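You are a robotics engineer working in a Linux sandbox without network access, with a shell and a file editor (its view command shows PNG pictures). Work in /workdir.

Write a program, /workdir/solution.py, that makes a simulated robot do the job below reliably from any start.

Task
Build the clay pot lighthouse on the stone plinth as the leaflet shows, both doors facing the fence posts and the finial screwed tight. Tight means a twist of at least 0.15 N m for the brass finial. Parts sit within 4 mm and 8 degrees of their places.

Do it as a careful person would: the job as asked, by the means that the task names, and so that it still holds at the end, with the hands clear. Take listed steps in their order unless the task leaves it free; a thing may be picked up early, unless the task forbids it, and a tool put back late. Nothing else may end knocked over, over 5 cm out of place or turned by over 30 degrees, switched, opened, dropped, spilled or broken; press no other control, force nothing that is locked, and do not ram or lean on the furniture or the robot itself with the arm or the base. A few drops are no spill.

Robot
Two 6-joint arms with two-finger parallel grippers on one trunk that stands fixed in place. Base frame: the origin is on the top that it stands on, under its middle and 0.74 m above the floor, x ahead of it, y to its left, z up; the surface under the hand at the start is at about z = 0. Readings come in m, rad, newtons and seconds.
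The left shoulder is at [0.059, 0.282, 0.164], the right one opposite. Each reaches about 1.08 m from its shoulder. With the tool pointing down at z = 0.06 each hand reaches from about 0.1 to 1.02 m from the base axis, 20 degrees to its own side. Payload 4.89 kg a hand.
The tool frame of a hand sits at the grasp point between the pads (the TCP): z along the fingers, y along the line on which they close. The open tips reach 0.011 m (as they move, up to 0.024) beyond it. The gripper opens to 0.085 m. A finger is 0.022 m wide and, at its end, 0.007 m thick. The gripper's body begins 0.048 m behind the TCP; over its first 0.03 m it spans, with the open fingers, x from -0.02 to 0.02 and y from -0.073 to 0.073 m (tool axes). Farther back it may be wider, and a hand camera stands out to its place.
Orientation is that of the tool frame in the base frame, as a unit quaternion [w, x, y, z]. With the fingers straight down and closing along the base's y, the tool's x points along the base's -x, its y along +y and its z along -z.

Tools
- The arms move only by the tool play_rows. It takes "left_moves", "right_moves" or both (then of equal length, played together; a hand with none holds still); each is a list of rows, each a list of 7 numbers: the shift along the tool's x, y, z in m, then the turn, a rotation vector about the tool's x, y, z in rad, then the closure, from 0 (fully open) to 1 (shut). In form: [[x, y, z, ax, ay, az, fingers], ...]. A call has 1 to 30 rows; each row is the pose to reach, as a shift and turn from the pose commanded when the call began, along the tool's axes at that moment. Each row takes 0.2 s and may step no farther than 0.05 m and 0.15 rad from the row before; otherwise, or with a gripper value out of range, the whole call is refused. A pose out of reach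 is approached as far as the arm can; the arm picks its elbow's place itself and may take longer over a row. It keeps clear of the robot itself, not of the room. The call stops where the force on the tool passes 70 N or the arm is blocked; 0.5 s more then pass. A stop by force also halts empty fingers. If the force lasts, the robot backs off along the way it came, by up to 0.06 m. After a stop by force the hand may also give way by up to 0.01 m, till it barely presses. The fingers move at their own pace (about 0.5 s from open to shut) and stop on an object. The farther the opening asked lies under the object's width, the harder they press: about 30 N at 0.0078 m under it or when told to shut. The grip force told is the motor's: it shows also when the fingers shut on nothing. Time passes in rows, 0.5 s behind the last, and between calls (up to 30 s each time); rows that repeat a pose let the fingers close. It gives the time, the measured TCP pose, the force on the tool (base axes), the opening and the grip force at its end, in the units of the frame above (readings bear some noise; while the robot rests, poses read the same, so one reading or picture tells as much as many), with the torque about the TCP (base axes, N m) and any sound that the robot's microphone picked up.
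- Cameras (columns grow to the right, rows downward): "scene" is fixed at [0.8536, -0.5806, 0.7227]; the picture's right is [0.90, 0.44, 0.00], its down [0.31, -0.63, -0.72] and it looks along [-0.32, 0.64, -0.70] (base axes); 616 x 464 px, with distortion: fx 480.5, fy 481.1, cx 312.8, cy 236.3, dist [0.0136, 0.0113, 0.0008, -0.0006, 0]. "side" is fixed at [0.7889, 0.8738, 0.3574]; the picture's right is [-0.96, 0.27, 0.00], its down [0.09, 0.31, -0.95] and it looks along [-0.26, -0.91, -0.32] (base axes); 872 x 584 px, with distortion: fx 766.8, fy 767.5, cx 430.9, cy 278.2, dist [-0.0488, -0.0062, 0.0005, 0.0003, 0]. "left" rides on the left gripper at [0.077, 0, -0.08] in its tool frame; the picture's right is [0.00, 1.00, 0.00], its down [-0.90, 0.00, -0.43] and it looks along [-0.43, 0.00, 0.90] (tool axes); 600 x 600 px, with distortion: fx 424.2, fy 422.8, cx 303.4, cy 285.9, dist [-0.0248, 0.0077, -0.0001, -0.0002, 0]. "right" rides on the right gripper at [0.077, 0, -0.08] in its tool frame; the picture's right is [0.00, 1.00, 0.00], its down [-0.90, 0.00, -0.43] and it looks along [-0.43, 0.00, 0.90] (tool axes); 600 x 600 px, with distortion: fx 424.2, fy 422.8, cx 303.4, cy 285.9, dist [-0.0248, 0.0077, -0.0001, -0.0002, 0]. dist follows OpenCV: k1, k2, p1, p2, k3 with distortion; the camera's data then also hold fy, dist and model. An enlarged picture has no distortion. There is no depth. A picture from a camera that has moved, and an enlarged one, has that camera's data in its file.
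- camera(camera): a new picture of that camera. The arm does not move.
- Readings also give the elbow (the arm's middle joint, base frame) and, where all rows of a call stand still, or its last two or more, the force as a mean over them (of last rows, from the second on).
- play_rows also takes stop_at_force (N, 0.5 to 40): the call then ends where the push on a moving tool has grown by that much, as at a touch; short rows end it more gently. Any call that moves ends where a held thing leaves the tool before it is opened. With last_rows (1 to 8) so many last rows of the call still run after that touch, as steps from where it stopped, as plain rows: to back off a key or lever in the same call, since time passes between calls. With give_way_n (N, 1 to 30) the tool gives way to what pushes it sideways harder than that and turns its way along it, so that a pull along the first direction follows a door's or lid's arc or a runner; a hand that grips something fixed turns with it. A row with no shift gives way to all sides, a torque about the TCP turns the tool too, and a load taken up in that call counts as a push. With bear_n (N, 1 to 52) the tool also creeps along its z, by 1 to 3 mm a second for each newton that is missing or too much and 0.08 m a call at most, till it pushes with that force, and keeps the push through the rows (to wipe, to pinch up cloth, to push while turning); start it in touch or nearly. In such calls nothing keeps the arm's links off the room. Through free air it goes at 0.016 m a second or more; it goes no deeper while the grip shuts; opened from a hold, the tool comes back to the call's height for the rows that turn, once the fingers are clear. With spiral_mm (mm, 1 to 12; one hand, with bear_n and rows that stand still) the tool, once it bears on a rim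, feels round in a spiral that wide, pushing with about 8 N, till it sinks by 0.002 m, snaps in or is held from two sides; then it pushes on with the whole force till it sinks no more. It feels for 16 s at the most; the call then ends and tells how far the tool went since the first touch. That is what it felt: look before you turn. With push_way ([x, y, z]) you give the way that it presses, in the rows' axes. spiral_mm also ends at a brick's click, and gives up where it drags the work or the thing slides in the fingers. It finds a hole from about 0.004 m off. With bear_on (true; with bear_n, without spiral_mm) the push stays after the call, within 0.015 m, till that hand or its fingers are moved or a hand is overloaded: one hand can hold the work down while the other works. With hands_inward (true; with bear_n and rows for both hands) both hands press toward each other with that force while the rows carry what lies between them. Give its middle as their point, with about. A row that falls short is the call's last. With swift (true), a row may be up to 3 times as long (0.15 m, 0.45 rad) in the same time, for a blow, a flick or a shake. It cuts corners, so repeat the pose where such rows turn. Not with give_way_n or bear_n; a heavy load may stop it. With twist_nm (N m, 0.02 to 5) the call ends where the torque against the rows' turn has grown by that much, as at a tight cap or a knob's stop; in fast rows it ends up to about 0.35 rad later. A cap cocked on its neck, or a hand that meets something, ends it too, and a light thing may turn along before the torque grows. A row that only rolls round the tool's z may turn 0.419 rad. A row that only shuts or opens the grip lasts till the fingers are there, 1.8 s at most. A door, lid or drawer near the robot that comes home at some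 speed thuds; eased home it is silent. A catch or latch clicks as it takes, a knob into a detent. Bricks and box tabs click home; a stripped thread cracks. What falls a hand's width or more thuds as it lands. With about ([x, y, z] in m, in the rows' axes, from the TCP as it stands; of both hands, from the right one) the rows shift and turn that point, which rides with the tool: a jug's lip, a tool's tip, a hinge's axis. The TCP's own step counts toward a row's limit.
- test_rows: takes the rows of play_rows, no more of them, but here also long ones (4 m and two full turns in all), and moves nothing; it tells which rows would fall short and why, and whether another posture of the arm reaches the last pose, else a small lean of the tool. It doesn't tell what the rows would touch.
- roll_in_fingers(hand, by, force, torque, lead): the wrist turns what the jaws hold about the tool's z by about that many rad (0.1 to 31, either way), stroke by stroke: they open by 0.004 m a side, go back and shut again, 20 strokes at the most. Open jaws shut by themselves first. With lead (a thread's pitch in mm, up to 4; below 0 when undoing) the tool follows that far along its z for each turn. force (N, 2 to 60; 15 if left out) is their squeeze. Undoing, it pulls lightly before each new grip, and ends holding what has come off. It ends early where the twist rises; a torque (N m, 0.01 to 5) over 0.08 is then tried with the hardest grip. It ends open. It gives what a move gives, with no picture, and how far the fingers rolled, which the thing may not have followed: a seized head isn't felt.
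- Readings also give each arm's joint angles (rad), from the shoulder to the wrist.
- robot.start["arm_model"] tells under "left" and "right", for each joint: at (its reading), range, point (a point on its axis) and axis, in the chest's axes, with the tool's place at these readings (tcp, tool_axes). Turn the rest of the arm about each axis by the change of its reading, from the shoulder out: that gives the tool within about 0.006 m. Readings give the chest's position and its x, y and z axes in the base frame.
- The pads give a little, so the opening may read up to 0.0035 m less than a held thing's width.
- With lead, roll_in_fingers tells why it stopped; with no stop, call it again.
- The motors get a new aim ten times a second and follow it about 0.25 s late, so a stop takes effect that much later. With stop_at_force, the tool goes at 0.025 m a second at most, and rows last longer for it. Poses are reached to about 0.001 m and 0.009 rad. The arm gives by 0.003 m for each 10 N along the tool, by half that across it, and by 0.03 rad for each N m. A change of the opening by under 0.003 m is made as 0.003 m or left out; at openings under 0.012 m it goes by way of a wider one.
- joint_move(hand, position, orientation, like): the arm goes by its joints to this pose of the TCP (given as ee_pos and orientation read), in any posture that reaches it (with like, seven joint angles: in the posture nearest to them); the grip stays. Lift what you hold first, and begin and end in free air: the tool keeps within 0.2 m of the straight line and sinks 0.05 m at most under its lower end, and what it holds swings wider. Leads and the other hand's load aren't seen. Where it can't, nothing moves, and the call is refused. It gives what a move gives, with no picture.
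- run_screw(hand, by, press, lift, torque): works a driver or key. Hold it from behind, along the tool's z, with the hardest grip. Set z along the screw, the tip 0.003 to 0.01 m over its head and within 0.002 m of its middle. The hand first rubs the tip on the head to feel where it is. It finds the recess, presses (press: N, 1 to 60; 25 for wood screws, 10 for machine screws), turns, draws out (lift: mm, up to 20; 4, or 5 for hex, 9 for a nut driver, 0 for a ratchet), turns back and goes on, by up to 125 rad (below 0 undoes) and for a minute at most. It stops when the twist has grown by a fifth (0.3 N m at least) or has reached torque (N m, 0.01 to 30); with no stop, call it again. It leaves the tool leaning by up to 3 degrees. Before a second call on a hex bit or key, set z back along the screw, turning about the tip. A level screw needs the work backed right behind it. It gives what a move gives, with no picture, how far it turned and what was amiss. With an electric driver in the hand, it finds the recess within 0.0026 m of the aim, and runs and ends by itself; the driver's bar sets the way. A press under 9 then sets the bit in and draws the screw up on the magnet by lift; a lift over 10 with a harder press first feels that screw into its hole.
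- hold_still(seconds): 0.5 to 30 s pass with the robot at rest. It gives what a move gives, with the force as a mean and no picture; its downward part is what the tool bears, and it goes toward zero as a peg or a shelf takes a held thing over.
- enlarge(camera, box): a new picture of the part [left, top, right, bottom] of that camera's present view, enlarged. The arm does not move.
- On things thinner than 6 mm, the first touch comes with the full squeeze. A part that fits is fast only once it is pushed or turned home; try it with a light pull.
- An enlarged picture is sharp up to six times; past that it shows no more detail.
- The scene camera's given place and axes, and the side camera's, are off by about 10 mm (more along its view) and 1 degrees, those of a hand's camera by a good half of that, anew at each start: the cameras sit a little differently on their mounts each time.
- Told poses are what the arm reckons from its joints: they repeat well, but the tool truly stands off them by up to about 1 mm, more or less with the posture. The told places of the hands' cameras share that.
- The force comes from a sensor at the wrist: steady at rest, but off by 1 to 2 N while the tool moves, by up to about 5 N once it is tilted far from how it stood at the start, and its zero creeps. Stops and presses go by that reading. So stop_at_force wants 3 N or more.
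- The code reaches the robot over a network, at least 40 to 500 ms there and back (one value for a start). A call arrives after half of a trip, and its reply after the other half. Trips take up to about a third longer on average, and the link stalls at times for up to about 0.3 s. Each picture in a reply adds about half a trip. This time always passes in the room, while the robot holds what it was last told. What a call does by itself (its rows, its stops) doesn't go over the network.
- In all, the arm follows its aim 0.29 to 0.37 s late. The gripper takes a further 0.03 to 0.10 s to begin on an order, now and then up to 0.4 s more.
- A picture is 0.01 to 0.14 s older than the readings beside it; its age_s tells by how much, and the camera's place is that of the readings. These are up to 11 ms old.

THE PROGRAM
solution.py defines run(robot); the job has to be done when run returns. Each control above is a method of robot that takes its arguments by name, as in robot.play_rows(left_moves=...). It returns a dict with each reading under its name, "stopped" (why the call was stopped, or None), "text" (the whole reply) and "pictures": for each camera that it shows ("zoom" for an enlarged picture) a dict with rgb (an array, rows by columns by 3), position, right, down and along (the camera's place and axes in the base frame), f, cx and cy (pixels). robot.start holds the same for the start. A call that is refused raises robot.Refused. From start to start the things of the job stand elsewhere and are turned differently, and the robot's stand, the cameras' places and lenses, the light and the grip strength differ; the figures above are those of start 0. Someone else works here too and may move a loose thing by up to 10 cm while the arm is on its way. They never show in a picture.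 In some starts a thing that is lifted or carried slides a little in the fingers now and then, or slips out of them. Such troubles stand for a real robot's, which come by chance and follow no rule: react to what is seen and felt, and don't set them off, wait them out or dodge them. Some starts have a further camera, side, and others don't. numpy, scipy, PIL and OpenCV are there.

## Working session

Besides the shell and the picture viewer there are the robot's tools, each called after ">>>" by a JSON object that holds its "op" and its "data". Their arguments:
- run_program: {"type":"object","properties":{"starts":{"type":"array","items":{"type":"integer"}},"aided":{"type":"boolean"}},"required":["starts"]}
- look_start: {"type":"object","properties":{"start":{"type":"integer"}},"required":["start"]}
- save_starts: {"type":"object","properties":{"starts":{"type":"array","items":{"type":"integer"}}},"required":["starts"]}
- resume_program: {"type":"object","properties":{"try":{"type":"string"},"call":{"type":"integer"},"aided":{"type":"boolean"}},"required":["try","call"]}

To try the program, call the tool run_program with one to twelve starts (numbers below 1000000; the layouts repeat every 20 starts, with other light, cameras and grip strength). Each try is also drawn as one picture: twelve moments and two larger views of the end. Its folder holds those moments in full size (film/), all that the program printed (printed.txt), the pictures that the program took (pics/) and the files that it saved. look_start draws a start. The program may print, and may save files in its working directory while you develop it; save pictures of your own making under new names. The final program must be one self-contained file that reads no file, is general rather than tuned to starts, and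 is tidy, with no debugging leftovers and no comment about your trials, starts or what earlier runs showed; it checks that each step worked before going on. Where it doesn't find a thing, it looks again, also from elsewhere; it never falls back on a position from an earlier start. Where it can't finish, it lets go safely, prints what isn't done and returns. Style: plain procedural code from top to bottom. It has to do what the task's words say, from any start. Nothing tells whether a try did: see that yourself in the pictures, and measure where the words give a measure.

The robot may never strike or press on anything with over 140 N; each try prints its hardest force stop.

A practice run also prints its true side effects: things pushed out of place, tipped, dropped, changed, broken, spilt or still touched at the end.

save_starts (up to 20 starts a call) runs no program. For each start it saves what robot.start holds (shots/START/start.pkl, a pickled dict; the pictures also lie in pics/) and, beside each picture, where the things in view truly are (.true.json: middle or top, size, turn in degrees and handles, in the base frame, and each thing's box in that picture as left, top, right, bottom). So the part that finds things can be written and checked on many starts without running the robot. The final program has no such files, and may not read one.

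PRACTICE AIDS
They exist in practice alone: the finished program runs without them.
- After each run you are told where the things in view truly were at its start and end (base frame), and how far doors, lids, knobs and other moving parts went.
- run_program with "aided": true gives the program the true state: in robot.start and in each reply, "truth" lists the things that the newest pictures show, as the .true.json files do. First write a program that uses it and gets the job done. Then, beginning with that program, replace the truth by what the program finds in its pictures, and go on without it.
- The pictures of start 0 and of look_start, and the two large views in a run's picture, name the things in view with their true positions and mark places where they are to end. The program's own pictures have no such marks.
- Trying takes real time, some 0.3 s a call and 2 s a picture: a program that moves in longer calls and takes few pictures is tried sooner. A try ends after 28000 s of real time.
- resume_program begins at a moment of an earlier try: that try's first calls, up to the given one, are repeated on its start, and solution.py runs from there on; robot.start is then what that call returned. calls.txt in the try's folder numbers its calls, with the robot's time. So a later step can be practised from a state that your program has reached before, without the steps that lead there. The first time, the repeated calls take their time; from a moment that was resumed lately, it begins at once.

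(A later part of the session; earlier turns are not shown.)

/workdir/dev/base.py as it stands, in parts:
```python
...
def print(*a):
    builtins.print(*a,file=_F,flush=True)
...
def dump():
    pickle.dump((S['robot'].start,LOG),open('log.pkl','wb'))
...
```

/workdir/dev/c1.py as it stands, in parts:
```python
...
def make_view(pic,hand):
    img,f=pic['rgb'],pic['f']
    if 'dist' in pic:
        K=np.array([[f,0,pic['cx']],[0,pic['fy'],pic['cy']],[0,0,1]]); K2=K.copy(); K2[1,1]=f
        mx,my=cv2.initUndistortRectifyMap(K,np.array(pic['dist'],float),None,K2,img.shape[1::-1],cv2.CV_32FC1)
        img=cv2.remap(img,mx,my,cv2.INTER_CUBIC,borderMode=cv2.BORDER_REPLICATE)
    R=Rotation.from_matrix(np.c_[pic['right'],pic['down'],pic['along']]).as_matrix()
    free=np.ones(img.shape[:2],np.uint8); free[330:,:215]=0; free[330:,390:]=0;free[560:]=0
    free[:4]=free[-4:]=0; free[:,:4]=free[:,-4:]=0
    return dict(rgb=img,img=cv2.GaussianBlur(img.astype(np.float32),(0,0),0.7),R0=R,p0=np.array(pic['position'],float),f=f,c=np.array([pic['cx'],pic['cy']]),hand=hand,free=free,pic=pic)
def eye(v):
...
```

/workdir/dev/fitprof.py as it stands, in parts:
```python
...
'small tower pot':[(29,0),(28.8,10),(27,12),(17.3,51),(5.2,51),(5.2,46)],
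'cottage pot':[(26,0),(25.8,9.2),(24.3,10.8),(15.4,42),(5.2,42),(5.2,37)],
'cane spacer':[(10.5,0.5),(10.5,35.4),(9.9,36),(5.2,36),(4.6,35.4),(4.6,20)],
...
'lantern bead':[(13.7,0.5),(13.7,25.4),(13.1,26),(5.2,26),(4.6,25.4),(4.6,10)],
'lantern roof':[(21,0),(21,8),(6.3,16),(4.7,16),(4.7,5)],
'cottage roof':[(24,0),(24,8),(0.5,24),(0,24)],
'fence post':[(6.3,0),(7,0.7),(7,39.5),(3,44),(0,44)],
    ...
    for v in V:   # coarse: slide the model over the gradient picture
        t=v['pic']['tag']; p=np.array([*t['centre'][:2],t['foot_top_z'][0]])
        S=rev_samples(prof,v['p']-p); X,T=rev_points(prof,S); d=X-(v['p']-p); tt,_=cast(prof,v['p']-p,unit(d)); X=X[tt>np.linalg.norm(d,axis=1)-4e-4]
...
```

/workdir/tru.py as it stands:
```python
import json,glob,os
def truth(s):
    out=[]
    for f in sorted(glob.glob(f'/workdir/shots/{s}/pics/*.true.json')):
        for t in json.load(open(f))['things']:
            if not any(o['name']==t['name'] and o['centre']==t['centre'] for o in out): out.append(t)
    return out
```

View /workdir/pics/t.png

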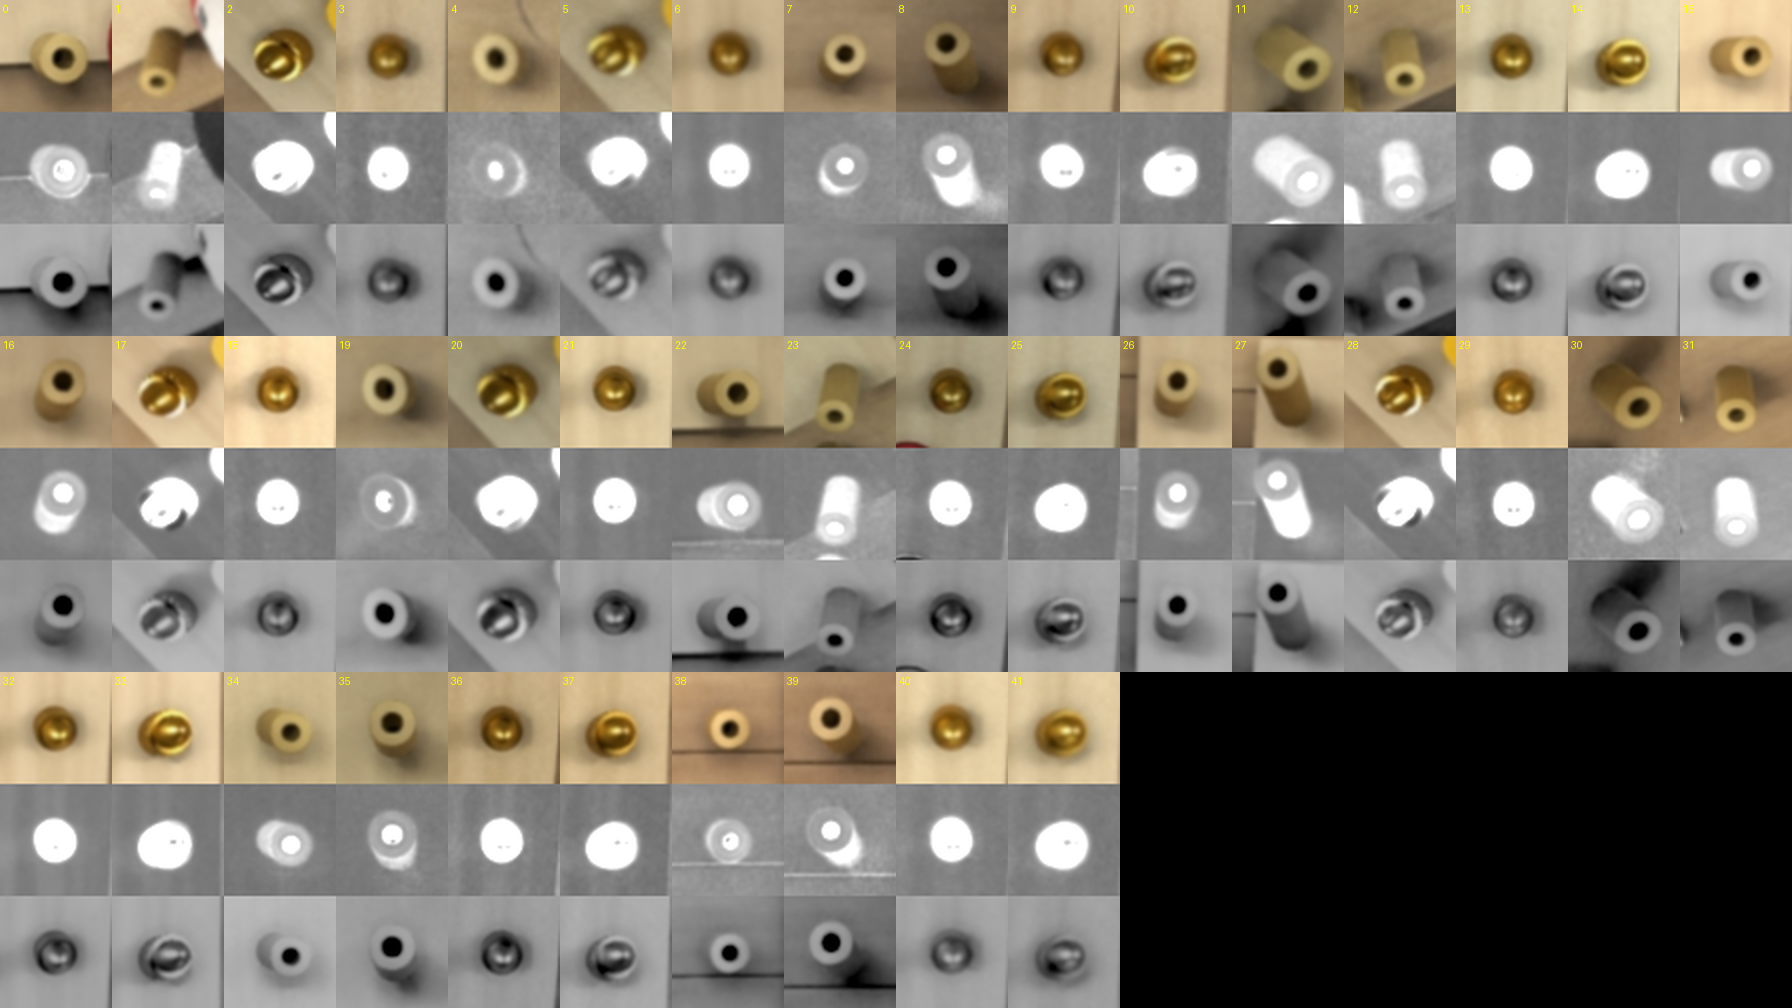

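```bash
cd /workdir; cat > dev/v.py <<'E'
"""Builds the clay pot lighthouse on its plinth, in the order of the leaflet."""
import cv2
import numpy as np
from scipy.optimize import least_squares
from scipy.spatial import cKDTree
from scipy.spatial.transform import Rotation

# ---------------------------------------------------------------- the kit

RED, YELLOW, BLUE, WHITE, BLACK, CANE, STONE, HOLE, PLAIN = range(9)
UP = np.array([0.0, 0.0, 1.0])


def lathe(paint, *corners):
    """A turned part from its corners (radius mm, height mm, paint of the face that follows)."""
    corners = np.array(corners, float)
    profile = corners[:, :2] / 1000
    return dict(paint=paint, profile=profile, faces=corners[:-1, 2].astype(int),
                radius=profile[:, 0].max(), height=profile[:, 1].max())


def pot(body, rim, r_rim, h_rim, r_low, r_top, height):
    return lathe(body, (5.1, height - 4, PLAIN), (r_top - 3, height - 4, PLAIN), (r_rim - 4, 0, rim),
                 (r_rim, 0, rim), (r_rim - 0.5, h_rim, rim), (r_low, h_rim + 1.5, body),
                 (r_top, height, body), (5.1, height, HOLE), (5.1, height - 4, HOLE))


def tube(paint, radius, height):
    return lathe(paint, (4.9, 0, paint), (radius, 0, paint), (radius, height - 0.3, paint),
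                 (4.9, height, HOLE), (4.9, 0, HOLE))


KINDS = {
    "white pot": pot(WHITE, RED, 38, 12.3, 36.1, 22.65, 65.6),
    "red pot": pot(RED, WHITE, 33, 10.5, 31.05, 19.45, 54.5),
    "small pot": pot(WHITE, RED, 29, 9.8, 26.9, 17.0, 50.7),
    "cottage pot": pot(YELLOW, YELLOW, 26, 9, 23.9, 15.1, 41),
    "spacer": tube(CANE, 10.5, 36),
    "bead": tube(YELLOW, 13.9, 26),
    "saucer": lathe(BLACK, (4.9, 0, BLACK), (27.2, 0, BLACK), (27.2, 13.7, BLACK), (23.4, 13.7, BLACK),
                    (23.4, 4.7, BLACK), (4.9, 4.7, PLAIN), (4.9, 0, PLAIN)),
    "lantern roof": lathe(RED, (6, 0, RED), (21, 0, RED), (21, 8, RED), (4.7, 16, HOLE), (4.7, 2, HOLE)),
    "cottage roof": lathe(BLUE, (0, 0, BLUE), (23.8, 0, BLUE), (23.8, 7.9, BLUE), (0, 24.2, BLUE)),
    "finial": lathe(YELLOW, (0, 0, YELLOW), (12, 0, YELLOW), (12, 12.7, YELLOW), (8.5, 13, YELLOW),
                    (8.5, 18, YELLOW), (4, 22.5, YELLOW), (0, 24, YELLOW)),
    "post": lathe(WHITE, (0, 0, WHITE), (6.8, 0, WHITE), (7, 40, WHITE), (3, 44, WHITE), (0, 44, WHITE)),
}
COUNTS = {"spacer": 2, "post": 4}

DECK = 0.024
PLINTH_HALF = np.array([0.075, 0.1])
HOLES = np.array([[0.054, across, DECK] for across in (-0.075, -0.025, 0.025, 0.075)])
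HOLE_RADIUS = 0.0073

STATE = dict(mount={}, wood={})

# ---------------------------------------------------------------- geometry


def unit(v):
    return v / np.maximum(np.linalg.norm(v, axis=-1, keepdims=True), 1e-12)


def turn(rotvec):
    return Rotation.from_rotvec(rotvec).as_matrix()


def turn_z(angle):
    return turn([0, 0, angle])


def rotvec(R):
    return Rotation.from_matrix(R).as_rotvec()


def ramp(x, middle, half):
    """0 to 1 as x goes from middle - half to middle + half."""
    return np.clip(0.5 + (x - middle) / (2 * half), 0, 1)


def grid(x0, x1, y0, y1, step, z):
    x, y = np.meshgrid(np.arange(x0, x1, step), np.arange(y0, y1, step))
    return np.dstack([x, y, np.full_like(x, z)])


def centre(part):
    return part["p"] + part["R"][:, 2] * KINDS[part["kind"]]["height"] / 2


def cast(profile, origin, rays):
    """Distance to the first face of a turned part along each ray, and that face (-1 for none)."""
    r0, z0 = profile[:-1].T
    dr, dz = np.diff(profile, axis=0).T
    dz = np.where(abs(dz) < 1e-5, 1e-5, dz)
    e, g = r0 + dr / dz * (origin[2] - z0), dr / dz * rays[:, 2:]
    a = (rays[:, :2] ** 2).sum(1)[:, None] - g * g
    b = (rays[:, :2] @ origin[:2])[:, None] - e * g
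    c = origin[:2] @ origin[:2] - e * e
    with np.errstate(all="ignore"):
        t = (-b + np.array([-1, 1])[:, None, None] * np.sqrt(b * b - a * c)) / a
        along = (origin[2] + t * rays[:, 2:] - z0) / dz
        t = np.where((along >= 0) & (along <= 1) & (t > 0), t, np.inf).min(0)
    return t.min(1), np.where(np.isfinite(t.min(1)), t.argmin(1), -1)


# ---------------------------------------------------------------- pictures


def make_view(picture, hand):
    rgb, f = picture["rgb"], picture["f"]
    if "dist" in picture:
        lens = np.array([[f, 0, picture["cx"]], [0, picture["fy"], picture["cy"]], [0, 0, 1]])
        ideal = np.array([[f, 0, picture["cx"]], [0, f, picture["cy"]], [0, 0, 1]])
        rgb = cv2.undistort(rgb, lens, np.array(picture["dist"], float), None, ideal)
    free = np.zeros(rgb.shape[:2], np.uint8)
    free[6:-6, 6:-6] = 1
    free[330:,:215]=0; free[330:,390:]=0;free[560:]=0
    axes = Rotation.from_matrix(np.c_[picture["right"], picture["down"], picture["along"]]).as_matrix()
    return dict(hand=hand, img=cv2.GaussianBlur(rgb.astype(np.float32), (0, 0), 0.7), free=free, f=f,
                c=np.array([picture["cx"], picture["cy"]]), p=np.array(picture["position"], float), R=axes)


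def eye(view):
    """The camera's place and axes, corrected for how it sits on its mount."""
    mount = STATE["mount"][view["hand"]]
    return view["p"] + view["R"] @ mount[3:], view["R"] @ turn(mount[:3])


def project(view, points):
    p, R = eye(view)
    local = (points - p) @ R
    return view["c"] + view["f"] * local[..., :2] / np.maximum(local[..., 2:], 1e-3)


def lookup(image, uv, how=cv2.INTER_LINEAR):
    uv = np.asarray(uv, np.float32)
    return cv2.remap(image, uv, None, how) if uv.ndim == 3 else cv2.remap(image, uv[None], None, how)[0]


def in_view(view, uv):
    return lookup(view["free"], uv, cv2.INTER_NEAREST) > 0


def hues(colours):
    """Redness, yellowness and lightness, all logarithmic."""
    logs = np.log(np.maximum(colours, 0) + 6)
    return np.stack([logs[..., 0] - logs[..., 1], logs[..., 1] - logs[..., 2],
                     np.maximum(logs[..., 0], logs[..., 2])], -1)


def wood_colour(views):
    bench = grid(0.36, 0.68, -0.4, 0.5, 0.005, 0)
    seen = [lookup(v["img"], project(v, bench))[in_view(v, project(v, bench))] for v in views]
    return np.median(hues(np.vstack(seen)), axis=0)


def paints(view, colours):
    """How much each colour looks like each paint, judged against the bench's wood."""
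    a, b, light = np.moveaxis(hues(colours) - STATE["wood"][view["hand"]].astype(np.float32), -1, 0)
    red, blue = ramp(a, 0.45, 0.3), ramp(-a - b, 0.85, 0.25)
    grey = ramp(-a - b, 0.2, 0.17) * (1 - blue)
    return np.stack([red, ramp(b, 0.5, 0.3) * (1 - red), blue, grey * ramp(light, -0.65, 0.25),
                     ramp(-a - b, 0.0, 0.2) * (1 - blue) * ramp(light, -0.4, -0.3),
                     ramp(b, 0.12, 0.12) * ramp(b, 0.8, -0.15) * (1 - red),
                     grey * ramp(light, -1.0, 0.4), ramp(light, -0.7, -0.6), 0 * a], -1)


def find_edges(view, points, tangents, sides, reach):
    """Looks across each modelled edge for a step between the paints on its two sides.

    Gives the step's offset in pixels, how clear it is (-1 where hidden), and the offset's
    derivative by the point's place."""
    p, R = eye(view)
    uv = project(view, points)
    along = unit(project(view, points + 1e-4 * tangents) - uv)
    across = along[:, ::-1] * [-1, 1]
    steps = np.arange(-int(2 * reach) - 4, int(2 * reach) + 5) / 2
    line = uv[:, None] + steps[:, None] * across[:, None]
    colours = sum(lookup(view["img"], line + k * along[:, None], cv2.INTER_CUBIC) for k in (-1, 0, 1)) / 3
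    slope = np.linalg.norm(colours[:, 2:] - colours[:, :-2], axis=2)
    before, here, after = slope[:, 2:-4], slope[:, 3:-3], slope[:, 4:-2]
    rows, steps = np.arange(len(uv)), steps[4:-4]
    likeness = paints(view, colours)
    first, second = likeness[rows, :, sides[:, 0]], likeness[rows, :, sides[:, 1]]
    change = first[:, :-8] - first[:, 8:] + second[:, 8:] - second[:, :-8]
    agree = np.where(sides[:, :1] == sides[:, 1:], 0.6 * np.minimum(first[:, :-8], first[:, 8:]),
                     np.clip(change / 0.4, 0, 1))
    merit = agree * np.sqrt(here) * ((here >= before) & (here > after)) * np.exp(-(steps / reach) ** 2)
    k = merit.argmax(1)
    a, b, c = before[rows, k], here[rows, k], after[rows, k]
    offset = steps[k] + np.clip(0.25 * (a - c) / np.minimum(a - 2 * b + c, -1e-6), -0.5, 0.5)
    clear = np.where(in_view(view, uv), agree[rows, k] * ramp(b, 3, 2) * (merit[rows, k] > 0), -1)
    local = (points - p) @ R
    pull = view["f"] / local[:, 2:] * np.c_[across, -(across * local[:, :2]).sum(1) / local[:, 2]]
    return offset, clear, pull @ R.T


def edge_weights(offset, clear, reach):
    return 2 * np.sqrt(np.maximum(clear, 0) / (1 + (offset / (0.3 * reach)) ** 2))


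# ---------------------------------------------------------------- the parts


def outline(view, part):
    """The edges that a camera sees of a turned part: points, tangents, paints on either side."""
    kind = KINDS[part["kind"]]
    profile = kind["profile"]
    origin = (eye(view)[0] - part["p"]) @ part["R"]
    pixel = np.linalg.norm(origin) / view["f"]
    points, tangents = [], []
    for r, z in np.unique(profile[profile[:, 0] > 0], axis=0):
        angle = np.linspace(0, 2 * np.pi, int(12 + 1200 * r), endpoint=False)
        points.append(np.c_[r * np.cos(angle), r * np.sin(angle), z + 0 * angle])
        tangents.append(np.c_[-np.sin(angle), np.cos(angle), 0 * angle])
    for (r0, z0), (r1, z1) in zip(profile, profile[1:]):
        if z1 - z0 > 0.003:
            cosine = (r0 + (r1 - r0) / (z1 - z0) * (origin[2] - z0)) / max(np.hypot(*origin[:2]), 1e-6)
            for sign in (-1, 1) if abs(cosine) < 0.98 else ():
                angle = np.arctan2(origin[1], origin[0]) + sign * np.arccos(cosine)
                ends = np.array([[r * np.cos(angle), r * np.sin(angle), z] for r, z in ((r0, z0), (r1, z1))])
                line = np.linspace(*ends, int(4 + 300 * (z1 - z0)))[1:-1]
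                points.append(line)
                tangents.append(np.tile(unit(ends[1] - ends[0]), (len(line), 1)))
    points, tangents = np.vstack(points), np.vstack(tangents)
    rays = unit(points - origin)
    seen = cast(profile, origin, rays)[0] > np.linalg.norm(points - origin, axis=1) - 0.001
    points, tangents, rays = points[seen], tangents[seen], rays[seen]
    aside = 1.7 * pixel * unit(np.cross(rays, tangents))
    faces = np.stack([cast(profile, origin, unit(points + s * aside - origin))[1] for s in (-1, 1)], 1)
    sides = np.where(faces < 0, PLAIN, kind["faces"][faces])
    normals = unit(np.diff(profile, axis=0))
    crease = (normals[faces[:, 0]] * normals[faces[:, 1]]).sum(1) < 0.85
    keep = (sides[:, 0] != sides[:, 1]) | (crease & (sides[:, 0] != PLAIN))
    return part["p"] + points[keep] @ part["R"].T, tangents[keep] @ part["R"].T, sides[keep]


def fit_part(views, guess, stiffness, reaches):
    """Moves a part till its outline lies on the edges in the views.

    stiffness (6 x 6) ties its turn and its centre to the guess. "score" tells the share of
    the outline that was found, in the better half of the views."""
    part = dict(guess, score=0.0)
    half = KINDS[part["kind"]]["height"] / 2
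    for reach in reaches:
        middle = centre(part)
        drift = np.r_[rotvec(part["R"] @ guess["R"].T), middle - centre(guess)]
        rows, wanted, shares = [stiffness], [-stiffness @ drift], []
        for view in views:
            if np.any(abs(project(view, middle) - view["c"]) > 1.2 * view["c"]):
                continue
            points, tangents, sides = outline(view, part)
            pixels = float(np.clip(reach * view["f"] / np.linalg.norm(middle - view["p"]), 2, 30))
            offset, clear, pull = find_edges(view, points, tangents, sides, pixels)
            weight = edge_weights(offset, clear, pixels)
            rows.append(np.c_[np.cross(points - middle, pull), pull] * weight[:, None])
            wanted.append(offset * weight)
            border = sides[:, 0] != sides[:, 1]
            if (clear[border] >= 0).mean() > 0.5:
                shares.append((clear * (abs(offset) < 0.6 * pixels))[border & (clear >= 0)].mean())
        if not shares:
            return dict(part, score=0.0, views=0)
        step = np.linalg.lstsq(np.vstack(rows), np.concatenate(wanted), rcond=None)[0]
        R = turn(step[:3]) @ part["R"]
        part.update(R=R, p=middle + step[3:] - R[:, 2] * half, score=float(np.mean(shares)), views=len(shares))
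    return part


def ties(tilt, level, height):
    return np.diag(1 / np.array([tilt, tilt, tilt, level, level, height]))


def paint_map(views, points):
    """The paints seen at these points, as the mean over the views, and the number of views."""
    total, count = 0, 0
    for view in views:
        uv = project(view, points)
        seen = in_view(view, uv)[..., None].astype(np.float32)
        total, count = total + paints(view, lookup(view["img"], uv)) * seen, count + seen
    return total / np.maximum(count, 1), count[..., 0]


def spots(layers, kind, most):
    """Places where a patch of the part's paint and size shows."""
    found = []
    for points, likeness in layers:
        if points[0, 0, 2] < kind["height"] + 0.006:
            size = 0.55 * kind["radius"] / (points[0, 1, 0] - points[0, 0, 0])
            paint = likeness[..., kind["paint"]] - (likeness[..., YELLOW] if kind["paint"] == CANE else 0)
            blob = cv2.GaussianBlur(paint, (0, 0), size) - cv2.GaussianBlur(paint, (0, 0), 2 * size)
            peak = (blob == cv2.dilate(blob, np.ones((7, 7)))) & (blob > 0.08)
            found += zip(blob[peak], points[peak])
    chosen = []
    for strength, point in sorted(found, key=lambda pair: -pair[0]):
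        if len(chosen) < most and all(np.hypot(*(point - other)[:2]) > kind["radius"] + 0.005 for other in chosen):
            chosen.append(point)
    return chosen


def posed(kind, middle, R):
    return dict(kind=kind, R=R, p=np.asarray(middle) - R[:, 2] * KINDS[kind]["height"] / 2)
E
cat > dev/t_det.py <<'E'
import sys,pickle,time; sys.path.insert(0,'dev')
from v import *
from tru import truth
np.set_printoptions(precision=1,suppress=True,linewidth=200)
CAL=pickle.load(open('dev/cal.pkl','rb'))
NAME={'white tower pot':'white pot','red tower pot':'red pot','small tower pot':'small pot','cottage pot':'cottage pot','cane spacer':'spacer','lantern bead':'bead','gallery saucer':'saucer','lantern roof':'lantern roof','cottage roof':'cottage roof','brass finial':'finial','fence post':'post'}
def load(s):
    st,L=pickle.load(open(f'runs/008_start{s}/log.pkl','rb'))
    V=[make_view(p,p['hand']) for p in L]
    for h in('right','left'):
        STATE['mount'][h]=CAL[s,h][0]; STATE['wood'][h]=wood_colour([v for v in V if v['hand']==h])
    return V,[dict(t,kind=NAME[t['name']]) for t in truth(s) if t['name'] in NAME]
if __name__=='__main__':
  for s in map(int,sys.argv[1:]):
    V,T=load(s); V=V[:4]+V[7:11]; t0=time.time()
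    layers=[]
    for z in (0.008,0.02,0.035):
        G=grid(0.15,0.8,-0.56,0.7,0.002,z); layers.append((G,paint_map(V,G)[0]))
    print('start',s,'maps %.1f'%(time.time()-t0))
    for name,kind in KINDS.items():
        o=''
        for c in spots(layers,kind,COUNTS.get(name,1)+4):
            P=fit_part(V,posed(name,[c[0],c[1],0.004+kind['height']/2],np.eye(3)),ties(0.1,0.01,0.003),(0.012,0.009,0.006,0.004,0.003,0.002,0.002))
            t=min([t for t in T if t['kind']==name],key=lambda t:np.linalg.norm(centre(P)-t['centre']))
            e=(centre(P)-t['centre'])*1000
            o+=' %.2f/%d'%(P['score'],P['views'])+('%s t%.0f/%d'%(e,np.degrees(np.arccos(P['R'][2,2])),t['tilt']) if np.linalg.norm(e)<20 else '')
        print('  ',name,o)
    print('%.1f'%(time.time()-t0))
E
python3 dev/t_det.py 1 7 12
```

```text
start 1 maps 0.4
   white pot  0.61/4[-0.2 -0.3  2.4] t0/0 0.12/1 0.07/1 0.13/5 0.12/5
   red pot  0.64/3[ 0.5 -0.6  2.4] t11/13 0.17/2 0.24/1 0.07/3
   small pot  0.77/1[-0.7  0.4  3.6] t10/11 0.17/4 0.20/1 0.11/5 0.13/5
   cottage pot  0.90/4[-0.4  0.6  2.8] t0/0 0.18/4 0.18/1 0.24/1 0.18/4
   spacer  0.84/3[-0.1  0.2  1.6] t1/0 0.31/3 0.97/1[ 1.2  0.8 -2. ] t0/0 0.00/0 0.13/1 0.04/1
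   bead  0.64/4[ 2.2 -2.4 -0.7] t1/0 0.27/4 0.18/4 0.20/4 0.19/1
   saucer  0.60/5[ 1.5 -2.6 -0.3] t19/19 0.07/5 0.11/1 0.16/2 0.09/1
   lantern roof  0.82/3[ 4.  -2.7 -1. ] t1/0 0.24/3 0.16/2 0.23/1 0.14/3
   cottage roof  0.00/0[-16.   -5.    4.1] t0/0 0.00/0
   finial  0.36/4 0.80/4[ 2.6 -1.9 -0.5] t1/0 0.29/1 0.22/4 0.24/4
   post  0.84/2[ 2.  -3.6  1.1] t1/0 0.86/4[ 3.5 -1.4  0.3] t1/0 0.70/4[ 2.3 -2.5 -0.3] t1/0 0.45/1 0.25/5 0.57/5[ 2.1 -3.   0.7] t1/0 0.16/5 0.23/5
3.5
start 7 maps 0.3
   white pot  0.60/4[1.5 0.5 1.8] t0/0 0.15/4 0.12/5 0.10/5 0.04/1
   red pot  0.60/1[ 4.3  1.4 -3.3] t12/11 0.09/3 0.10/1
   small pot  0.74/4[2.1 0.7 1. ] t11/11 0.16/4 0.14/5 0.05/1 0.06/5
   cottage pot  0.71/4[1.1 1.  2.6] t1/0 0.22/4 0.00/0 0.05/1 0.19/3
   spacer  0.14/4 0.92/4[2.1 1.3 0.7] t1/0 0.73/4[2.5 0.8 0. ] t1/0 0.15/1 0.12/5 0.00/0
   bead  0.85/4[ 0.9 -0.7 -0.6] t0/0 0.29/4 0.18/5 0.17/4 0.31/1
   saucer  0.00/0[-1.  -0.4  8.5] t5/0 0.08/4 0.14/1 0.10/5 0.14/2
   lantern roof  0.79/3[ 1.8 -1.7 -0.1] t2/0 0.17/1 0.10/2 0.07/4 0.09/4
   cottage roof  0.98/2[ 1.3 -2.1  1. ] t2/0
   finial  0.33/4 0.84/4[ 1.2 -0.6 -0.1] t2/0 0.22/5 0.21/4 0.26/5
   post  0.72/4[-0.2  0.5  0.1] t0/0 0.91/3[ 2.2 -0.1  1. ] t1/0 0.79/3[ 1.3  1.1 -0.2] t1/0 0.36/3 0.31/1 0.46/4[-0.2 12.2 14.5] t7/90 0.41/1 0.18/5
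3.3
start 12 maps 0.4
   white pot  0.57/4[-0.8 -0.8  2.5] t0/0 0.16/4 0.12/4 0.09/4 0.10/4
   red pot  0.40/4[0.6 0.4 2.4] t1/0 0.12/1 0.26/1
   small pot  0.69/4[ 0.4 -0.9  2.7] t10/11 0.20/4 0.12/4 0.12/4 0.11/1
   cottage pot  0.82/4[-0.5 -0.7  4. ] t1/0 0.25/4 0.21/1 0.15/4 0.13/1
   spacer  0.20/3 0.80/4[-0.8 -0.2  1.7] t1/0 0.10/1 0.00/0 0.00/0 0.11/4
   bead  0.79/4[-0.1 -0.8  0.1] t1/0 0.23/4 0.24/4 0.21/4 0.40/1
   saucer  0.84/4[ 0.6 -0.4  0.2] t1/0 0.11/4 0.09/1 0.23/2 0.19/1
   lantern roof  1.00/1[ 0.8 -1.5  0.7] t21/21 0.21/4 0.17/1 0.18/4 0.10/4
   cottage roof  1.00/2[-2.3 -1.4  3.6] t12/0
   finial  0.84/4[-0.  -0.7  0.1] t2/0 0.42/4 0.32/4 0.24/4 0.20/1
   post  0.77/1 0.99/1[-0.3 -1.7  3.1] t1/0 0.78/4[0.2 0.2 1.2] t1/0 0.99/3[ 1.2 -1.7  0.9] t1/0 0.37/1 0.19/4 0.29/4 0.25/5
3.3
```

```bash
cd /workdir; cat > /tmp/a.py <<'E'
import pickle,numpy as np
from scipy.spatial.transform import Rotation as Rot
np.set_printoptions(precision=1,suppress=True,linewidth=200,floatmode='fixed',sign=' ')
al=np.array([-0.43,0,0.9028]);N=np.c_[[0,1,0],np.cross(al,[0,1,0]),al]
def fk(m,q):
    R=np.eye(3);t=np.zeros(3)
    for a,p,ax,qq in zip(m['at'],m['point'],m['axis'],q):
        if not any(ax): continue
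        Rj=Rot.from_rotvec(np.array(ax)/np.linalg.norm(ax)*(qq-a)).as_matrix(); t=t+R@(p-Rj@p); R=R@Rj
    return t+R@m['tcp']+[0,0,0.164],R@np.array(m['tool_axes']).T
def show(st,h,pic,tp,tR,q):
    Rc=np.c_[pic['right'],pic['down'],pic['along']]@N.T; pc=np.array(pic['position'])-Rc@[0.077,0,-0.08]
    pf,Rf=fk(st['arm_model'][h],q)
    return ' %s cam-tcp %s %s  tcp-fk %s %s'%(h[0],(pc-tp)*1000,Rot.from_matrix(Rc@tR.T).as_rotvec()*1000,(tp-pf)*1000,Rot.from_matrix(tR@Rf.T).as_rotvec()*1000)
for s in range(6):
    st=pickle.load(open(f'shots/{s}/start.pkl','rb'))
    for h in('left','right'):
        q=st[h+'_orientation'];print(s,show(st,h,st['pictures'][h],np.array(st[h+'_ee_pos']),Rot.from_quat([*q[1:],q[0]]).as_matrix(),st[h+'_joint angles']))
for s in (1,19):
    st,L=pickle.load(open(f'runs/008_start{s}/log.pkl','rb'))
    for h in('left','right'):
        q=st[h+'_orientation'];print('start',s,show(st,h,st['pictures'][h],np.array(st[h+'_ee_pos']),Rot.from_quat([*q[1:],q[0]]).as_matrix(),st[h+'_joint angles']))
    for p in L: print(s,show(st,p['hand'],p,*p['tool'],p['q']))
E
python3 - < /tmp/a.py
```

```text
0  l cam-tcp [ 0.4 -1.2 -1.6] [-0.7 -0.6 -1.9]  tcp-fk [-0.2  0.1 -0.9] [-0.2  2.1  1.9]
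0  r cam-tcp [-0.1  0.2  0.4] [ 0.4 -0.8 -0.6]  tcp-fk [ 0.3 -0.0  0.1] [ 0.2  0.2 -0.9]
1  l cam-tcp [ 0.8 -0.9 -2.1] [-0.8 -0.2  1.8]  tcp-fk [-0.1 -0.1 -0.0] [-0.2 -0.9  0.1]
1  r cam-tcp [-0.2  0.9  0.3] [ 0.4 -0.4  1.7]  tcp-fk [ 0.3 -0.6 -0.3] [-1.8  0.0 -1.0]
2  l cam-tcp [-0.8 -0.4 -2.1] [ 0.6 -1.2  1.2]  tcp-fk [ 0.3 -0.3  0.9] [ 0.3 -2.1 -2.1]
2  r cam-tcp [ 1.1  0.5  0.7] [ 1.4 -2.2 -0.8]  tcp-fk [-0.4 -0.1  0.5] [ 0.7  0.1  0.1]
3  l cam-tcp [ 0.5 -0.7 -1.4] [-0.3  1.4  0.0]  tcp-fk [ 0.5 -0.2  0.0] [-0.2  0.1  0.1]
3  r cam-tcp [-0.5  0.5  0.3] [-0.2  2.5 -0.3]  tcp-fk [ 0.1 -0.4 -0.8] [ 0.2  0.2 -0.0]
4  l cam-tcp [ 0.2 -0.8 -1.7] [ 0.8 -0.7  0.1]  tcp-fk [ 0.2 -0.1 -0.4] [-0.2  0.9  0.0]
4  r cam-tcp [-0.1  0.6  0.5] [ 2.2 -0.6  0.3]  tcp-fk [ 0.6  0.1  0.0] [ 0.2  0.1  0.0]
5  l cam-tcp [ 0.8 -0.3 -1.2] [ 0.6  0.0 -1.1]  tcp-fk [-0.2 -0.2 -1.4] [-0.9  2.8  0.9]
5  r cam-tcp [-0.3  0.0  0.6] [ 0.2 -0.9 -0.0]  tcp-fk [-0.3  0.2 -0.6] [-0.3  2.0  0.1]
start 1  l cam-tcp [ 0.8 -0.9 -2.1] [-0.8 -0.2  1.8]  tcp-fk [-0.1 -0.1 -0.0] [-0.2 -0.9  0.1]
start 1  r cam-tcp [-0.2  0.9  0.3] [ 0.4 -0.4  1.7]  tcp-fk [ 0.3 -0.6 -0.3] [-1.8  0.0 -1.0]
1  r cam-tcp [-0.0  0.7  0.8] [-3.1  0.7  2.3]  tcp-fk [ 0.5 -0.4 -0.1] [ 0.7 -0.7 -0.4]
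1  r cam-tcp [-0.1  0.7  0.6] [-0.3  1.4  0.6]  tcp-fk [ 0.2 -0.1  0.4] [ 1.4 -1.0 -0.0]
1  r cam-tcp [-0.1  0.9  0.5] [-1.1 -2.1  3.0]  tcp-fk [ 0.2 -0.1  0.6] [ 1.4  0.3 -2.1]
1  r cam-tcp [-0.3  0.4  0.7] [ 0.6  0.7  1.5]  tcp-fk [-0.4 -0.1  0.5] [ 0.4 -0.1  0.2]
1  r cam-tcp [-0.0  0.5  1.1] [-1.0  0.3  3.5]  tcp-fk [-0.3  0.1  0.1] [ 0.8 -0.3 -1.0]
1  r cam-tcp [-0.3  1.1  0.8] [-1.0 -0.5  0.4]  tcp-fk [-0.2 -0.3  0.2] [ 1.1  0.3 -0.1]
1  r cam-tcp [-0.4  0.7  0.6] [-1.2  0.9  0.4]  tcp-fk [-0.6  0.0  0.2] [ 1.2 -0.5  0.7]
1  l cam-tcp [ 0.8 -0.9 -2.4] [-0.1 -1.4  0.8]  tcp-fk [-0.1 -0.1 -0.1] [ 0.4  1.2  1.0]
1  l cam-tcp [ 1.1 -1.8 -1.4] [-1.4  0.0  1.0]  tcp-fk [-0.1  0.3 -0.5] [-0.4  2.0  0.1]
1  l cam-tcp [ 0.3 -1.1 -2.3] [-0.6 -0.8  1.5]  tcp-fk [ 0.3 -0.2 -0.5] [-0.3  1.3  0.1]
1  l cam-tcp [ 1.1 -1.1 -2.4] [-1.5 -0.3 -0.0]  tcp-fk [-0.5 -0.3 -0.1] [ 1.8  0.8  0.5]
1  l cam-tcp [ 0.5 -1.1 -2.2] [-1.1  1.0 -0.1]  tcp-fk [ 0.7 -0.2 -0.6] [-0.5 -1.1 -0.1]
1  l cam-tcp [ 0.6 -1.3 -2.0] [-0.3 -1.5  3.3]  tcp-fk [ 0.2  0.2 -0.4] [-0.1  1.2  0.1]
1  l cam-tcp [ 0.5 -1.2 -2.2] [-1.7 -1.5  4.7]  tcp-fk [ 0.4  0.2 -0.2] [ 0.6  1.6  0.1]
start 19  l cam-tcp [ 0.8  0.6 -1.8] [-1.8  0.4  0.4]  tcp-fk [ 0.4  0.1  0.1] [-0.2 -0.1 -0.0]
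start 19  r cam-tcp [-0.6 -0.4  0.5] [-2.3 -0.0  0.1]  tcp-fk [ 0.3 -0.4  0.3] [ 0.2 -0.6 -0.1]
19  r cam-tcp [-0.5 -0.5  0.3] [-1.6  1.0  1.6]  tcp-fk [ 0.3 -0.3 -0.2] [-1.1  0.2 -1.3]
19  r cam-tcp [-0.3 -0.8  0.5] [ 0.8  3.3  0.8]  tcp-fk [-0.2  0.1 -0.7] [-0.8  0.7  0.9]
19  r cam-tcp [-0.6 -0.7  0.8] [ 0.3  2.0 -1.8]  tcp-fk [ 0.0 -0.3  0.0] [-2.0 -1.0  1.7]
19  r cam-tcp [-0.6 -1.0  0.6] [-0.6  3.4  1.3]  tcp-fk [ 0.0  0.3  0.2] [ 1.2 -2.1 -1.0]
19  r cam-tcp [-0.2 -0.7  1.1] [-0.5  0.9 -0.5]  tcp-fk [-0.7 -0.1  0.6] [ 0.1  0.5  0.3]
19  r cam-tcp [-0.2 -0.2  0.7] [-2.0  0.3 -0.8]  tcp-fk [-0.1  0.1 -0.3] [ 0.2 -0.5 -0.2]
19  r cam-tcp [-0.4 -0.2  0.7] [-1.0  0.6 -0.5]  tcp-fk [-0.1  0.0 -0.0] [ 0.2  0.3 -2.4]
19  l cam-tcp [ 0.7  1.0 -2.1] [-5.1 -1.2  0.9]  tcp-fk [ 0.3  0.3 -0.0] [ 0.8  0.6  1.1]
19  l cam-tcp [ 1.3  0.6 -1.8] [-2.7  3.2  0.3]  tcp-fk [-0.4 -0.2  0.4] [-0.7 -0.9  0.0]
19  l cam-tcp [ 0.7  0.5 -1.5] [-2.4  1.7  0.7]  tcp-fk [-0.3  0.1  0.3] [ 1.4 -1.3 -0.3]
19  l cam-tcp [ 0.6  0.1 -1.9] [-3.1  2.5 -0.3]  tcp-fk [-0.3  0.4  0.3] [-0.1 -0.3  0.5]
19  l cam-tcp [ 0.5  0.5 -2.0] [-0.2  2.1 -0.5]  tcp-fk [ 0.5 -0.3  0.2] [-0.6 -0.5  0.2]
19  l cam-tcp [ 1.0  0.3 -1.8] [-1.9  1.3  2.5]  tcp-fk [-0.8 -0.4  0.2] [-1.1 -0.6 -0.8]
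19  l cam-tcp [ 0.8  0.3 -1.7] [-1.4  1.1 -0.2]  tcp-fk [-0.4  0.4 -0.1] [ 0.1  0.8  1.7]
```

```bash
cd /workdir; cat > dev/t_cal.py <<'E'
import sys,pickle,time; sys.path.insert(0,'dev')
from t_det import *
al=np.array([-0.43,0,0.9028]);N=np.c_[[0,1,0],np.cross(al,[0,1,0]),al]
def plinth_outline(P,deck):
    X,T,K=[],[],[]
    c=np.array([[1,1],[-1,1],[-1,-1],[1,-1],[1,1]])*PLINTH_HALF
    for a,b in zip(c,c[1:]):
        for w in np.linspace(0.04,0.96,30): X.append([*(a+(b-a)*w),deck]); T.append([*unit(b-a),0]); K.append((STONE,PLAIN))
    for h in HOLES:
        for t in np.arange(16)*np.pi/8: X.append(np.r_[h[:2],deck]+HOLE_RADIUS*np.array([np.cos(t),np.sin(t),0])); T.append([np.sin(t),-np.cos(t),0]); K.append((STONE,HOLE))
    return P['p']+np.array(X)@P['R'].T,np.array(T)@P['R'].T,np.array(K)
def bundle(V,h,pl,parts,deck=0.024,free_deck=False):
    for reach in (5,3,2,2,2):
        A=[];B=[]
        for v in V:
            p,R=eye(v)
            for b in [pl]+parts:
                if np.any(abs(project(v,b['p'])-300)>400): continue
                X,T,S=plinth_outline(b,deck) if b is pl else outline(v,b)
                off,cl,g=find_edges(v,X,T,S,reach); w=edge_weights(off,cl,reach)*(1 if b is pl else 0.5)
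                J=np.c_[-np.cross(X-p,g)@R,-g@R,(b is pl)*np.c_[g,np.cross(X-b['p'],g)[:,2]],g]
                A.append(J*w[:,None]);B.append(off*w)
        A.append(np.diag([0]*8+[0 if free_deck else 1e6,0,0,0,0 if free_deck else 1e6]) if parts else np.diag([0]*8+[1e6,0,1e6,1e6,1e6])); B.append(np.zeros(13))
        d=np.linalg.lstsq(np.vstack(A),np.concatenate(B),rcond=None)[0]
        STATE['mount'][h]=STATE['mount'][h]+d[:6]; pl['p']=pl['p']+[d[6],d[7],0]; deck+=d[8]; pl['R']=turn_z(d[9])@pl['R']
        for v in V: v['p']=v['p']-d[10:]
    return deck
if __name__=='__main__':
  OUT={}
  for s in (1,6,7,8,9,12,13,14,15,17,19):
    V,T=load(s); st,L=pickle.load(open(f'runs/008_start{s}/log.pkl','rb'))
    for h in('right','left'):
        U=[(v,p) for v,p in zip(V,L) if p['hand']==h]
        sh=np.mean([v['p']-v['R']@N.T@[0.077,0,-0.08]-p['tool'][0] for v,p in U],0)
        U=[v for v,p in U]
        for v in U: v['p']=v['p']-sh
        pl=dict(p=CAL[s,h][1],R=turn_z(CAL[s,h][2]))
        bundle(U,h,pl,[]); m1=STATE['mount'][h].copy(); p0=U[0]['p'].copy()
        parts=[dict(kind=t['kind'],R=np.eye(3),p=np.r_[t['centre'][:2],t['foot_top_z'][0]]) for t in T if t['tilt']==0]
        deck=bundle(U,h,pl,parts,free_deck=True); m2=STATE['mount'][h]
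        print(s,h[0],'plinth-only minus truth-based',(m1-m2)*1000,'deck %.1f'%(deck*1000),'shift',(U[0]['p']-p0)*1000,'cam-tcp',sh*1000)
        OUT[s,h]=(m2.copy(),U[0]['p']-p0-sh,pl,deck)
  pickle.dump(OUT,open('dev/cal2.pkl','wb'))
E
python3 dev/t_cal.py
```

```text
1 r plinth-only minus truth-based [-1.6  0.5 -2.2  0.   0.2 -2. ] deck 21.2 shift [ 0.6  0.7 -0.8] cam-tcp [-0.2  0.7  0.7]
1 l plinth-only minus truth-based [ 1.  -0.3  2.4 -0.1  1.3 -2. ] deck 21.7 shift [-0.8  0.7 -0.1] cam-tcp [ 0.7 -1.2 -2.1]
6 r plinth-only minus truth-based [-0.6  1.5 -1.2 -0.5  0.4 -1.4] deck 20.9 shift [-1.2  0.2 -1.5] cam-tcp [ 0.4 -0.6  0.7]
6 l plinth-only minus truth-based [ 2.2 -0.3  2.3 -0.2  1.9 -2.1] deck 21.5 shift [-0.3  0.2 -0.1] cam-tcp [-0.3  1.2 -2.2]
7 r plinth-only minus truth-based [ 1.7  1.8 -3.1 -0.4  1.7 -2. ] deck 21.2 shift [-0.8 -0.8 -0.3] cam-tcp [0.5 0.1 0.4]
7 l plinth-only minus truth-based [-2.9  0.1  3.6 -0.4  0.1 -3.2] deck 21.1 shift [0.2 0.7 0.1] cam-tcp [-0.9 -0.2 -1.7]
8 r plinth-only minus truth-based [-1.5  1.3 -2.9 -0.2  0.3 -2.1] deck 21.3 shift [-0.2  0.1 -0.5] cam-tcp [-0.6 -0.4  0.5]
8 l plinth-only minus truth-based [-0.6 -0.1  2.1 -0.2  0.7 -2.2] deck 21.5 shift [ 0.   0.4 -0.3] cam-tcp [ 1.   0.6 -2.1]
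9 r plinth-only minus truth-based [-2.3  0.4 -2.2  0.1 -0.1 -2.2] deck 21.0 shift [-0.2 -0.3 -0.9] cam-tcp [-0.2  0.5  0.4]
9 l plinth-only minus truth-based [ 1.5 -1.   4.6 -0.1  2.  -3. ] deck 21.0 shift [ 0.5 -0.1  0.3] cam-tcp [ 0.4 -0.7 -1.5]
12 r plinth-only minus truth-based [-0.8 -0.9 -1.1  0.5  0.3 -1.5] deck 20.9 shift [ 0.3  0.7 -1.7] cam-tcp [-0.7 -0.1 -0.2]
12 l plinth-only minus truth-based [ 1.5 -0.4  2.  -0.1  1.4 -1.8] deck 21.5 shift [-0.1  0.5 -0.5] cam-tcp [-0.8 -0.2 -1.5]
13 r plinth-only minus truth-based [ 0.9  1.5 -3.6 -0.2  1.5 -2.3] deck 20.5 shift [-0.5  0.9 -0.7] cam-tcp [-0.3 -0.4  0.5]
13 l plinth-only minus truth-based [-0.   0.4  0.9 -0.3  0.4 -1. ] deck 21.7 shift [-0.2  1.  -1.4] cam-tcp [ 0.9  0.3 -1.5]
14 r plinth-only minus truth-based [-1.1  0.1 -1.7  0.1  0.4 -2.1] deck 20.9 shift [ 0.4  0.5 -1. ] cam-tcp [-0.5 -0.7  0.5]
14 l plinth-only minus truth-based [ 1.6  1.  -2.5 -0.2 -0.1  1.7] deck 21.8 shift [-0.7 -0.1 -4.1] cam-tcp [ 1.   0.9 -5.8]
15 r plinth-only minus truth-based [ 0.3  0.7 -2.2 -0.   0.9 -1.8] deck 20.6 shift [ 0.2  0.9 -1.4] cam-tcp [-0.4  0.1  0.4]
15 l plinth-only minus truth-based [-1.8 -0.2  2.  -0.1  0.1 -2. ] deck 20.9 shift [-0.2  0.2 -1.2] cam-tcp [ 0.9 -0.3 -1.7]
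17 r plinth-only minus truth-based [ 2.6  1.  -3.3 -0.1  2.3 -2.7] deck 20.7 shift [-0.2 -0.1 -0.2] cam-tcp [0.  0.5 0.7]
17 l plinth-only minus truth-based [-2.1 -0.4  2.3 -0.1  0.1 -2.3] deck 21.1 shift [-0.7 -0.1 -0.6] cam-tcp [ 0.2 -1.1 -1.9]
19 r plinth-only minus truth-based [-0.7  0.9 -2.2 -0.2  0.5 -1.9] deck 20.5 shift [ 0.5  0.5 -1.4] cam-tcp [-0.4 -0.6  0.7]
19 l plinth-only minus truth-based [-1.  -0.9  1.9  0.2  0.3 -1.6] deck 21.4 shift [-0.1  0.7 -0.9] cam-tcp [ 0.8  0.5 -1.8]
```

```bash
cd /workdir; sed -i 's/^for s in range(6)/for s in (14,)/; s/for s in (1,19)/for s in (14,)/' /tmp/a.py; python3 - < /tmp/a.py; python3 - <<'E'
import pickle,numpy as np
np.set_printoptions(precision=1,suppress=True,linewidth=200)
from scipy.spatial.transform import Rotation as Rot
for s in range(20):
    st=pickle.load(open(f'/workdir/shots/{s}/start.pkl','rb')); o=''
    for h in('left','right'):
        q=st[h+'_orientation'];R=Rot.from_quat([*q[1:],q[0]]).as_matrix(); o+=str((np.array(st['pictures'][h]['position'])-st[h+'_ee_pos'])@R*1000)
    print(s,o,st['chest position'])
print(st.keys())
E
```

```text
14  l cam-tcp [ 2.4  0.8 -5.7] [-1.2  0.6 -0.0]  tcp-fk [ 0.3 -0.1  0.1] [ 0.0 -0.9 -0.0]
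14  r cam-tcp [-0.5 -0.6  0.6] [-0.8  0.3 -0.6]  tcp-fk [ 0.1  0.1 -0.4] [ 0.1  0.9  0.1]
start 14  l cam-tcp [ 2.4  0.8 -5.7] [-1.2  0.6 -0.0]  tcp-fk [ 0.3 -0.1  0.1] [ 0.0 -0.9 -0.0]
start 14  r cam-tcp [-0.5 -0.6  0.6] [-0.8  0.3 -0.6]  tcp-fk [ 0.1  0.1 -0.4] [ 0.1  0.9  0.1]
14  r cam-tcp [-0.5 -0.8  0.4] [-0.9  1.7 -1.3]  tcp-fk [-0.2  0.3  0.4] [ 1.0  1.2  1.5]
14  r cam-tcp [-0.4 -0.7  0.4] [-0.9  1.9  1.6]  tcp-fk [-0.1  0.3 -0.0] [ 1.0 -0.4 -0.9]
14  r cam-tcp [-0.5 -0.7  0.5] [-1.4  1.6 -0.5]  tcp-fk [ 0.1 -0.1  0.2] [-0.1 -1.7  0.9]
14  r cam-tcp [-0.3 -0.5  0.5] [-0.7 -0.3  1.7]  tcp-fk [ 0.3 -0.3 -0.3] [ 1.0  0.2 -1.7]
14  r cam-tcp [-0.4 -0.8  0.7] [-1.3  1.9 -0.1]  tcp-fk [ 0.5 -0.4 -0.2] [ 0.6 -0.5 -0.2]
14  r cam-tcp [-0.5 -0.7  0.7] [-1.0  1.3 -0.7]  tcp-fk [ 0.1  0.2  0.4] [ 1.1 -2.5 -0.7]
14  r cam-tcp [-0.5 -0.6  0.6] [-0.9  0.2 -1.9]  tcp-fk [ 0.4  0.0 -0.9] [ 0.4  0.9  0.3]
14  l cam-tcp [ 1.2  1.2 -6.0] [-0.7  0.1  0.3]  tcp-fk [-0.2  0.2  0.2] [ 0.9 -0.3  0.1]
14  l cam-tcp [ 2.4  0.7 -5.7] [ 0.3  0.0 -0.2]  tcp-fk [-0.6 -0.2  0.1] [-1.0  0.6 -0.0]
14  l cam-tcp [ 0.4  0.9 -5.9] [-1.1 -0.2 -0.7]  tcp-fk [ 0.1 -0.5 -0.2] [ 0.5  1.3  0.6]
14  l cam-tcp [ 1.3  0.5 -6.0] [-1.1  0.4  1.4]  tcp-fk [ 0.1 -0.0 -0.5] [-0.3  0.3 -1.8]
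14  l cam-tcp [ 0.8  2.6 -6.0] [ 0.0  2.1 -1.0]  tcp-fk [ 0.2  0.0  0.0] [-0.2 -1.0  0.2]
14  l cam-tcp [ 2.2  0.1 -5.7] [-1.3  0.3  1.5]  tcp-fk [ 0.0 -0.4  0.3] [-0.4 -0.1 -0.9]
14  l cam-tcp [-1.0  0.0 -5.7] [ 0.3  0.6  1.4]  tcp-fk [ 0.1 -0.1 -0.3] [-1.9  1.1 -0.3]
0 [ 76.7  -1.  -78.4][ 77.2   0.2 -80.3] [-0.0001, 0.0001, 0.1641]
1 [ 76.2  -1.  -77.9][ 77.2   0.7 -80.3] [0.0, -0.0002, 0.1641]
2 [ 77.9  -0.6 -77.8][ 76.1   0.5 -80.5] [0.0, 0.0, 0.1638]
3 [ 76.4  -0.7 -78.7][ 77.3   0.5 -80.5] [0.0001, 0.0001, 0.164]
4 [ 76.9  -0.9 -78.2][ 77.1   0.4 -80.4] [-0.0001, -0.0002, 0.1642]
5 [ 76.2  -0.2 -78.8][ 77.4   0.  -80.5] [-0.0, -0.0, 0.1638]
6 [ 77.3   1.4 -77.9][ 76.7  -0.8 -80.8] [-0.0001, -0.0001, 0.1642]
7 [ 77.9  -0.2 -78.2][ 76.5   0.1 -80.3] [-0.0, 0.0001, 0.1642]
8 [ 75.8   0.5 -78.1][ 77.6  -0.5 -80.6] [0.0, 0.0, 0.1641]
9 [ 76.7  -0.8 -78.5][ 77.    0.7 -80.5] [0.0, -0.0001, 0.164]
10 [ 77.7  -0.8 -78. ][ 76.5   0.6 -80.4] [-0.0001, 0.0, 0.1642]
11 [ 76.5   1.3 -77.6][ 77.   -0.7 -80.6] [-0.0, -0.0, 0.164]
12 [ 77.8  -0.1 -78.6][ 78.8   0.1 -79.3] [-0.0001, 0.0, 0.1639]
13 [ 76.3   0.7 -78.5][ 77.   -0.6 -80.4] [-0.0002, 0.0002, 0.164]
14 [ 74.6   0.9 -74.3][ 77.5  -0.5 -80.6] [0.0, -0.0001, 0.1641]
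15 [ 75.8  -0.1 -78.5][ 77.3   0.1 -80.5] [-0.0001, 0.0001, 0.164]
16 [ 77.7   1.1 -78.1][ 76.5  -0.5 -80.7] [-0.0, 0.0001, 0.1638]
17 [ 76.7  -0.9 -78.1][ 77.2   0.3 -80.6] [-0.0, -0.0001, 0.1639]
18 [ 78.2  -0.2 -78.3][ 76.4  -0.1 -80.5] [0.0, -0.0001, 0.1639]
19 [ 76.2   0.7 -78.2][ 77.6  -0.2 -80.5] [0.0, 0.0001, 0.1643]
dict_keys(['stopped', 'text', 'time', 'left_ee_pos', 'left_orientation', 'left_contact_force', 'left_wrist_torque', 'left_width', 'left_grasp_force', 'left_joint angles', 'left_elbow', 'right_ee_pos', 'right_orientation', 'right_contact_force', 'right_wrist_torque', 'right_width', 'right_grasp_force', 'right_joint angles', 'right_elbow', 'chest position', 'chest axes', 'pictures', 'arm_model'])
```

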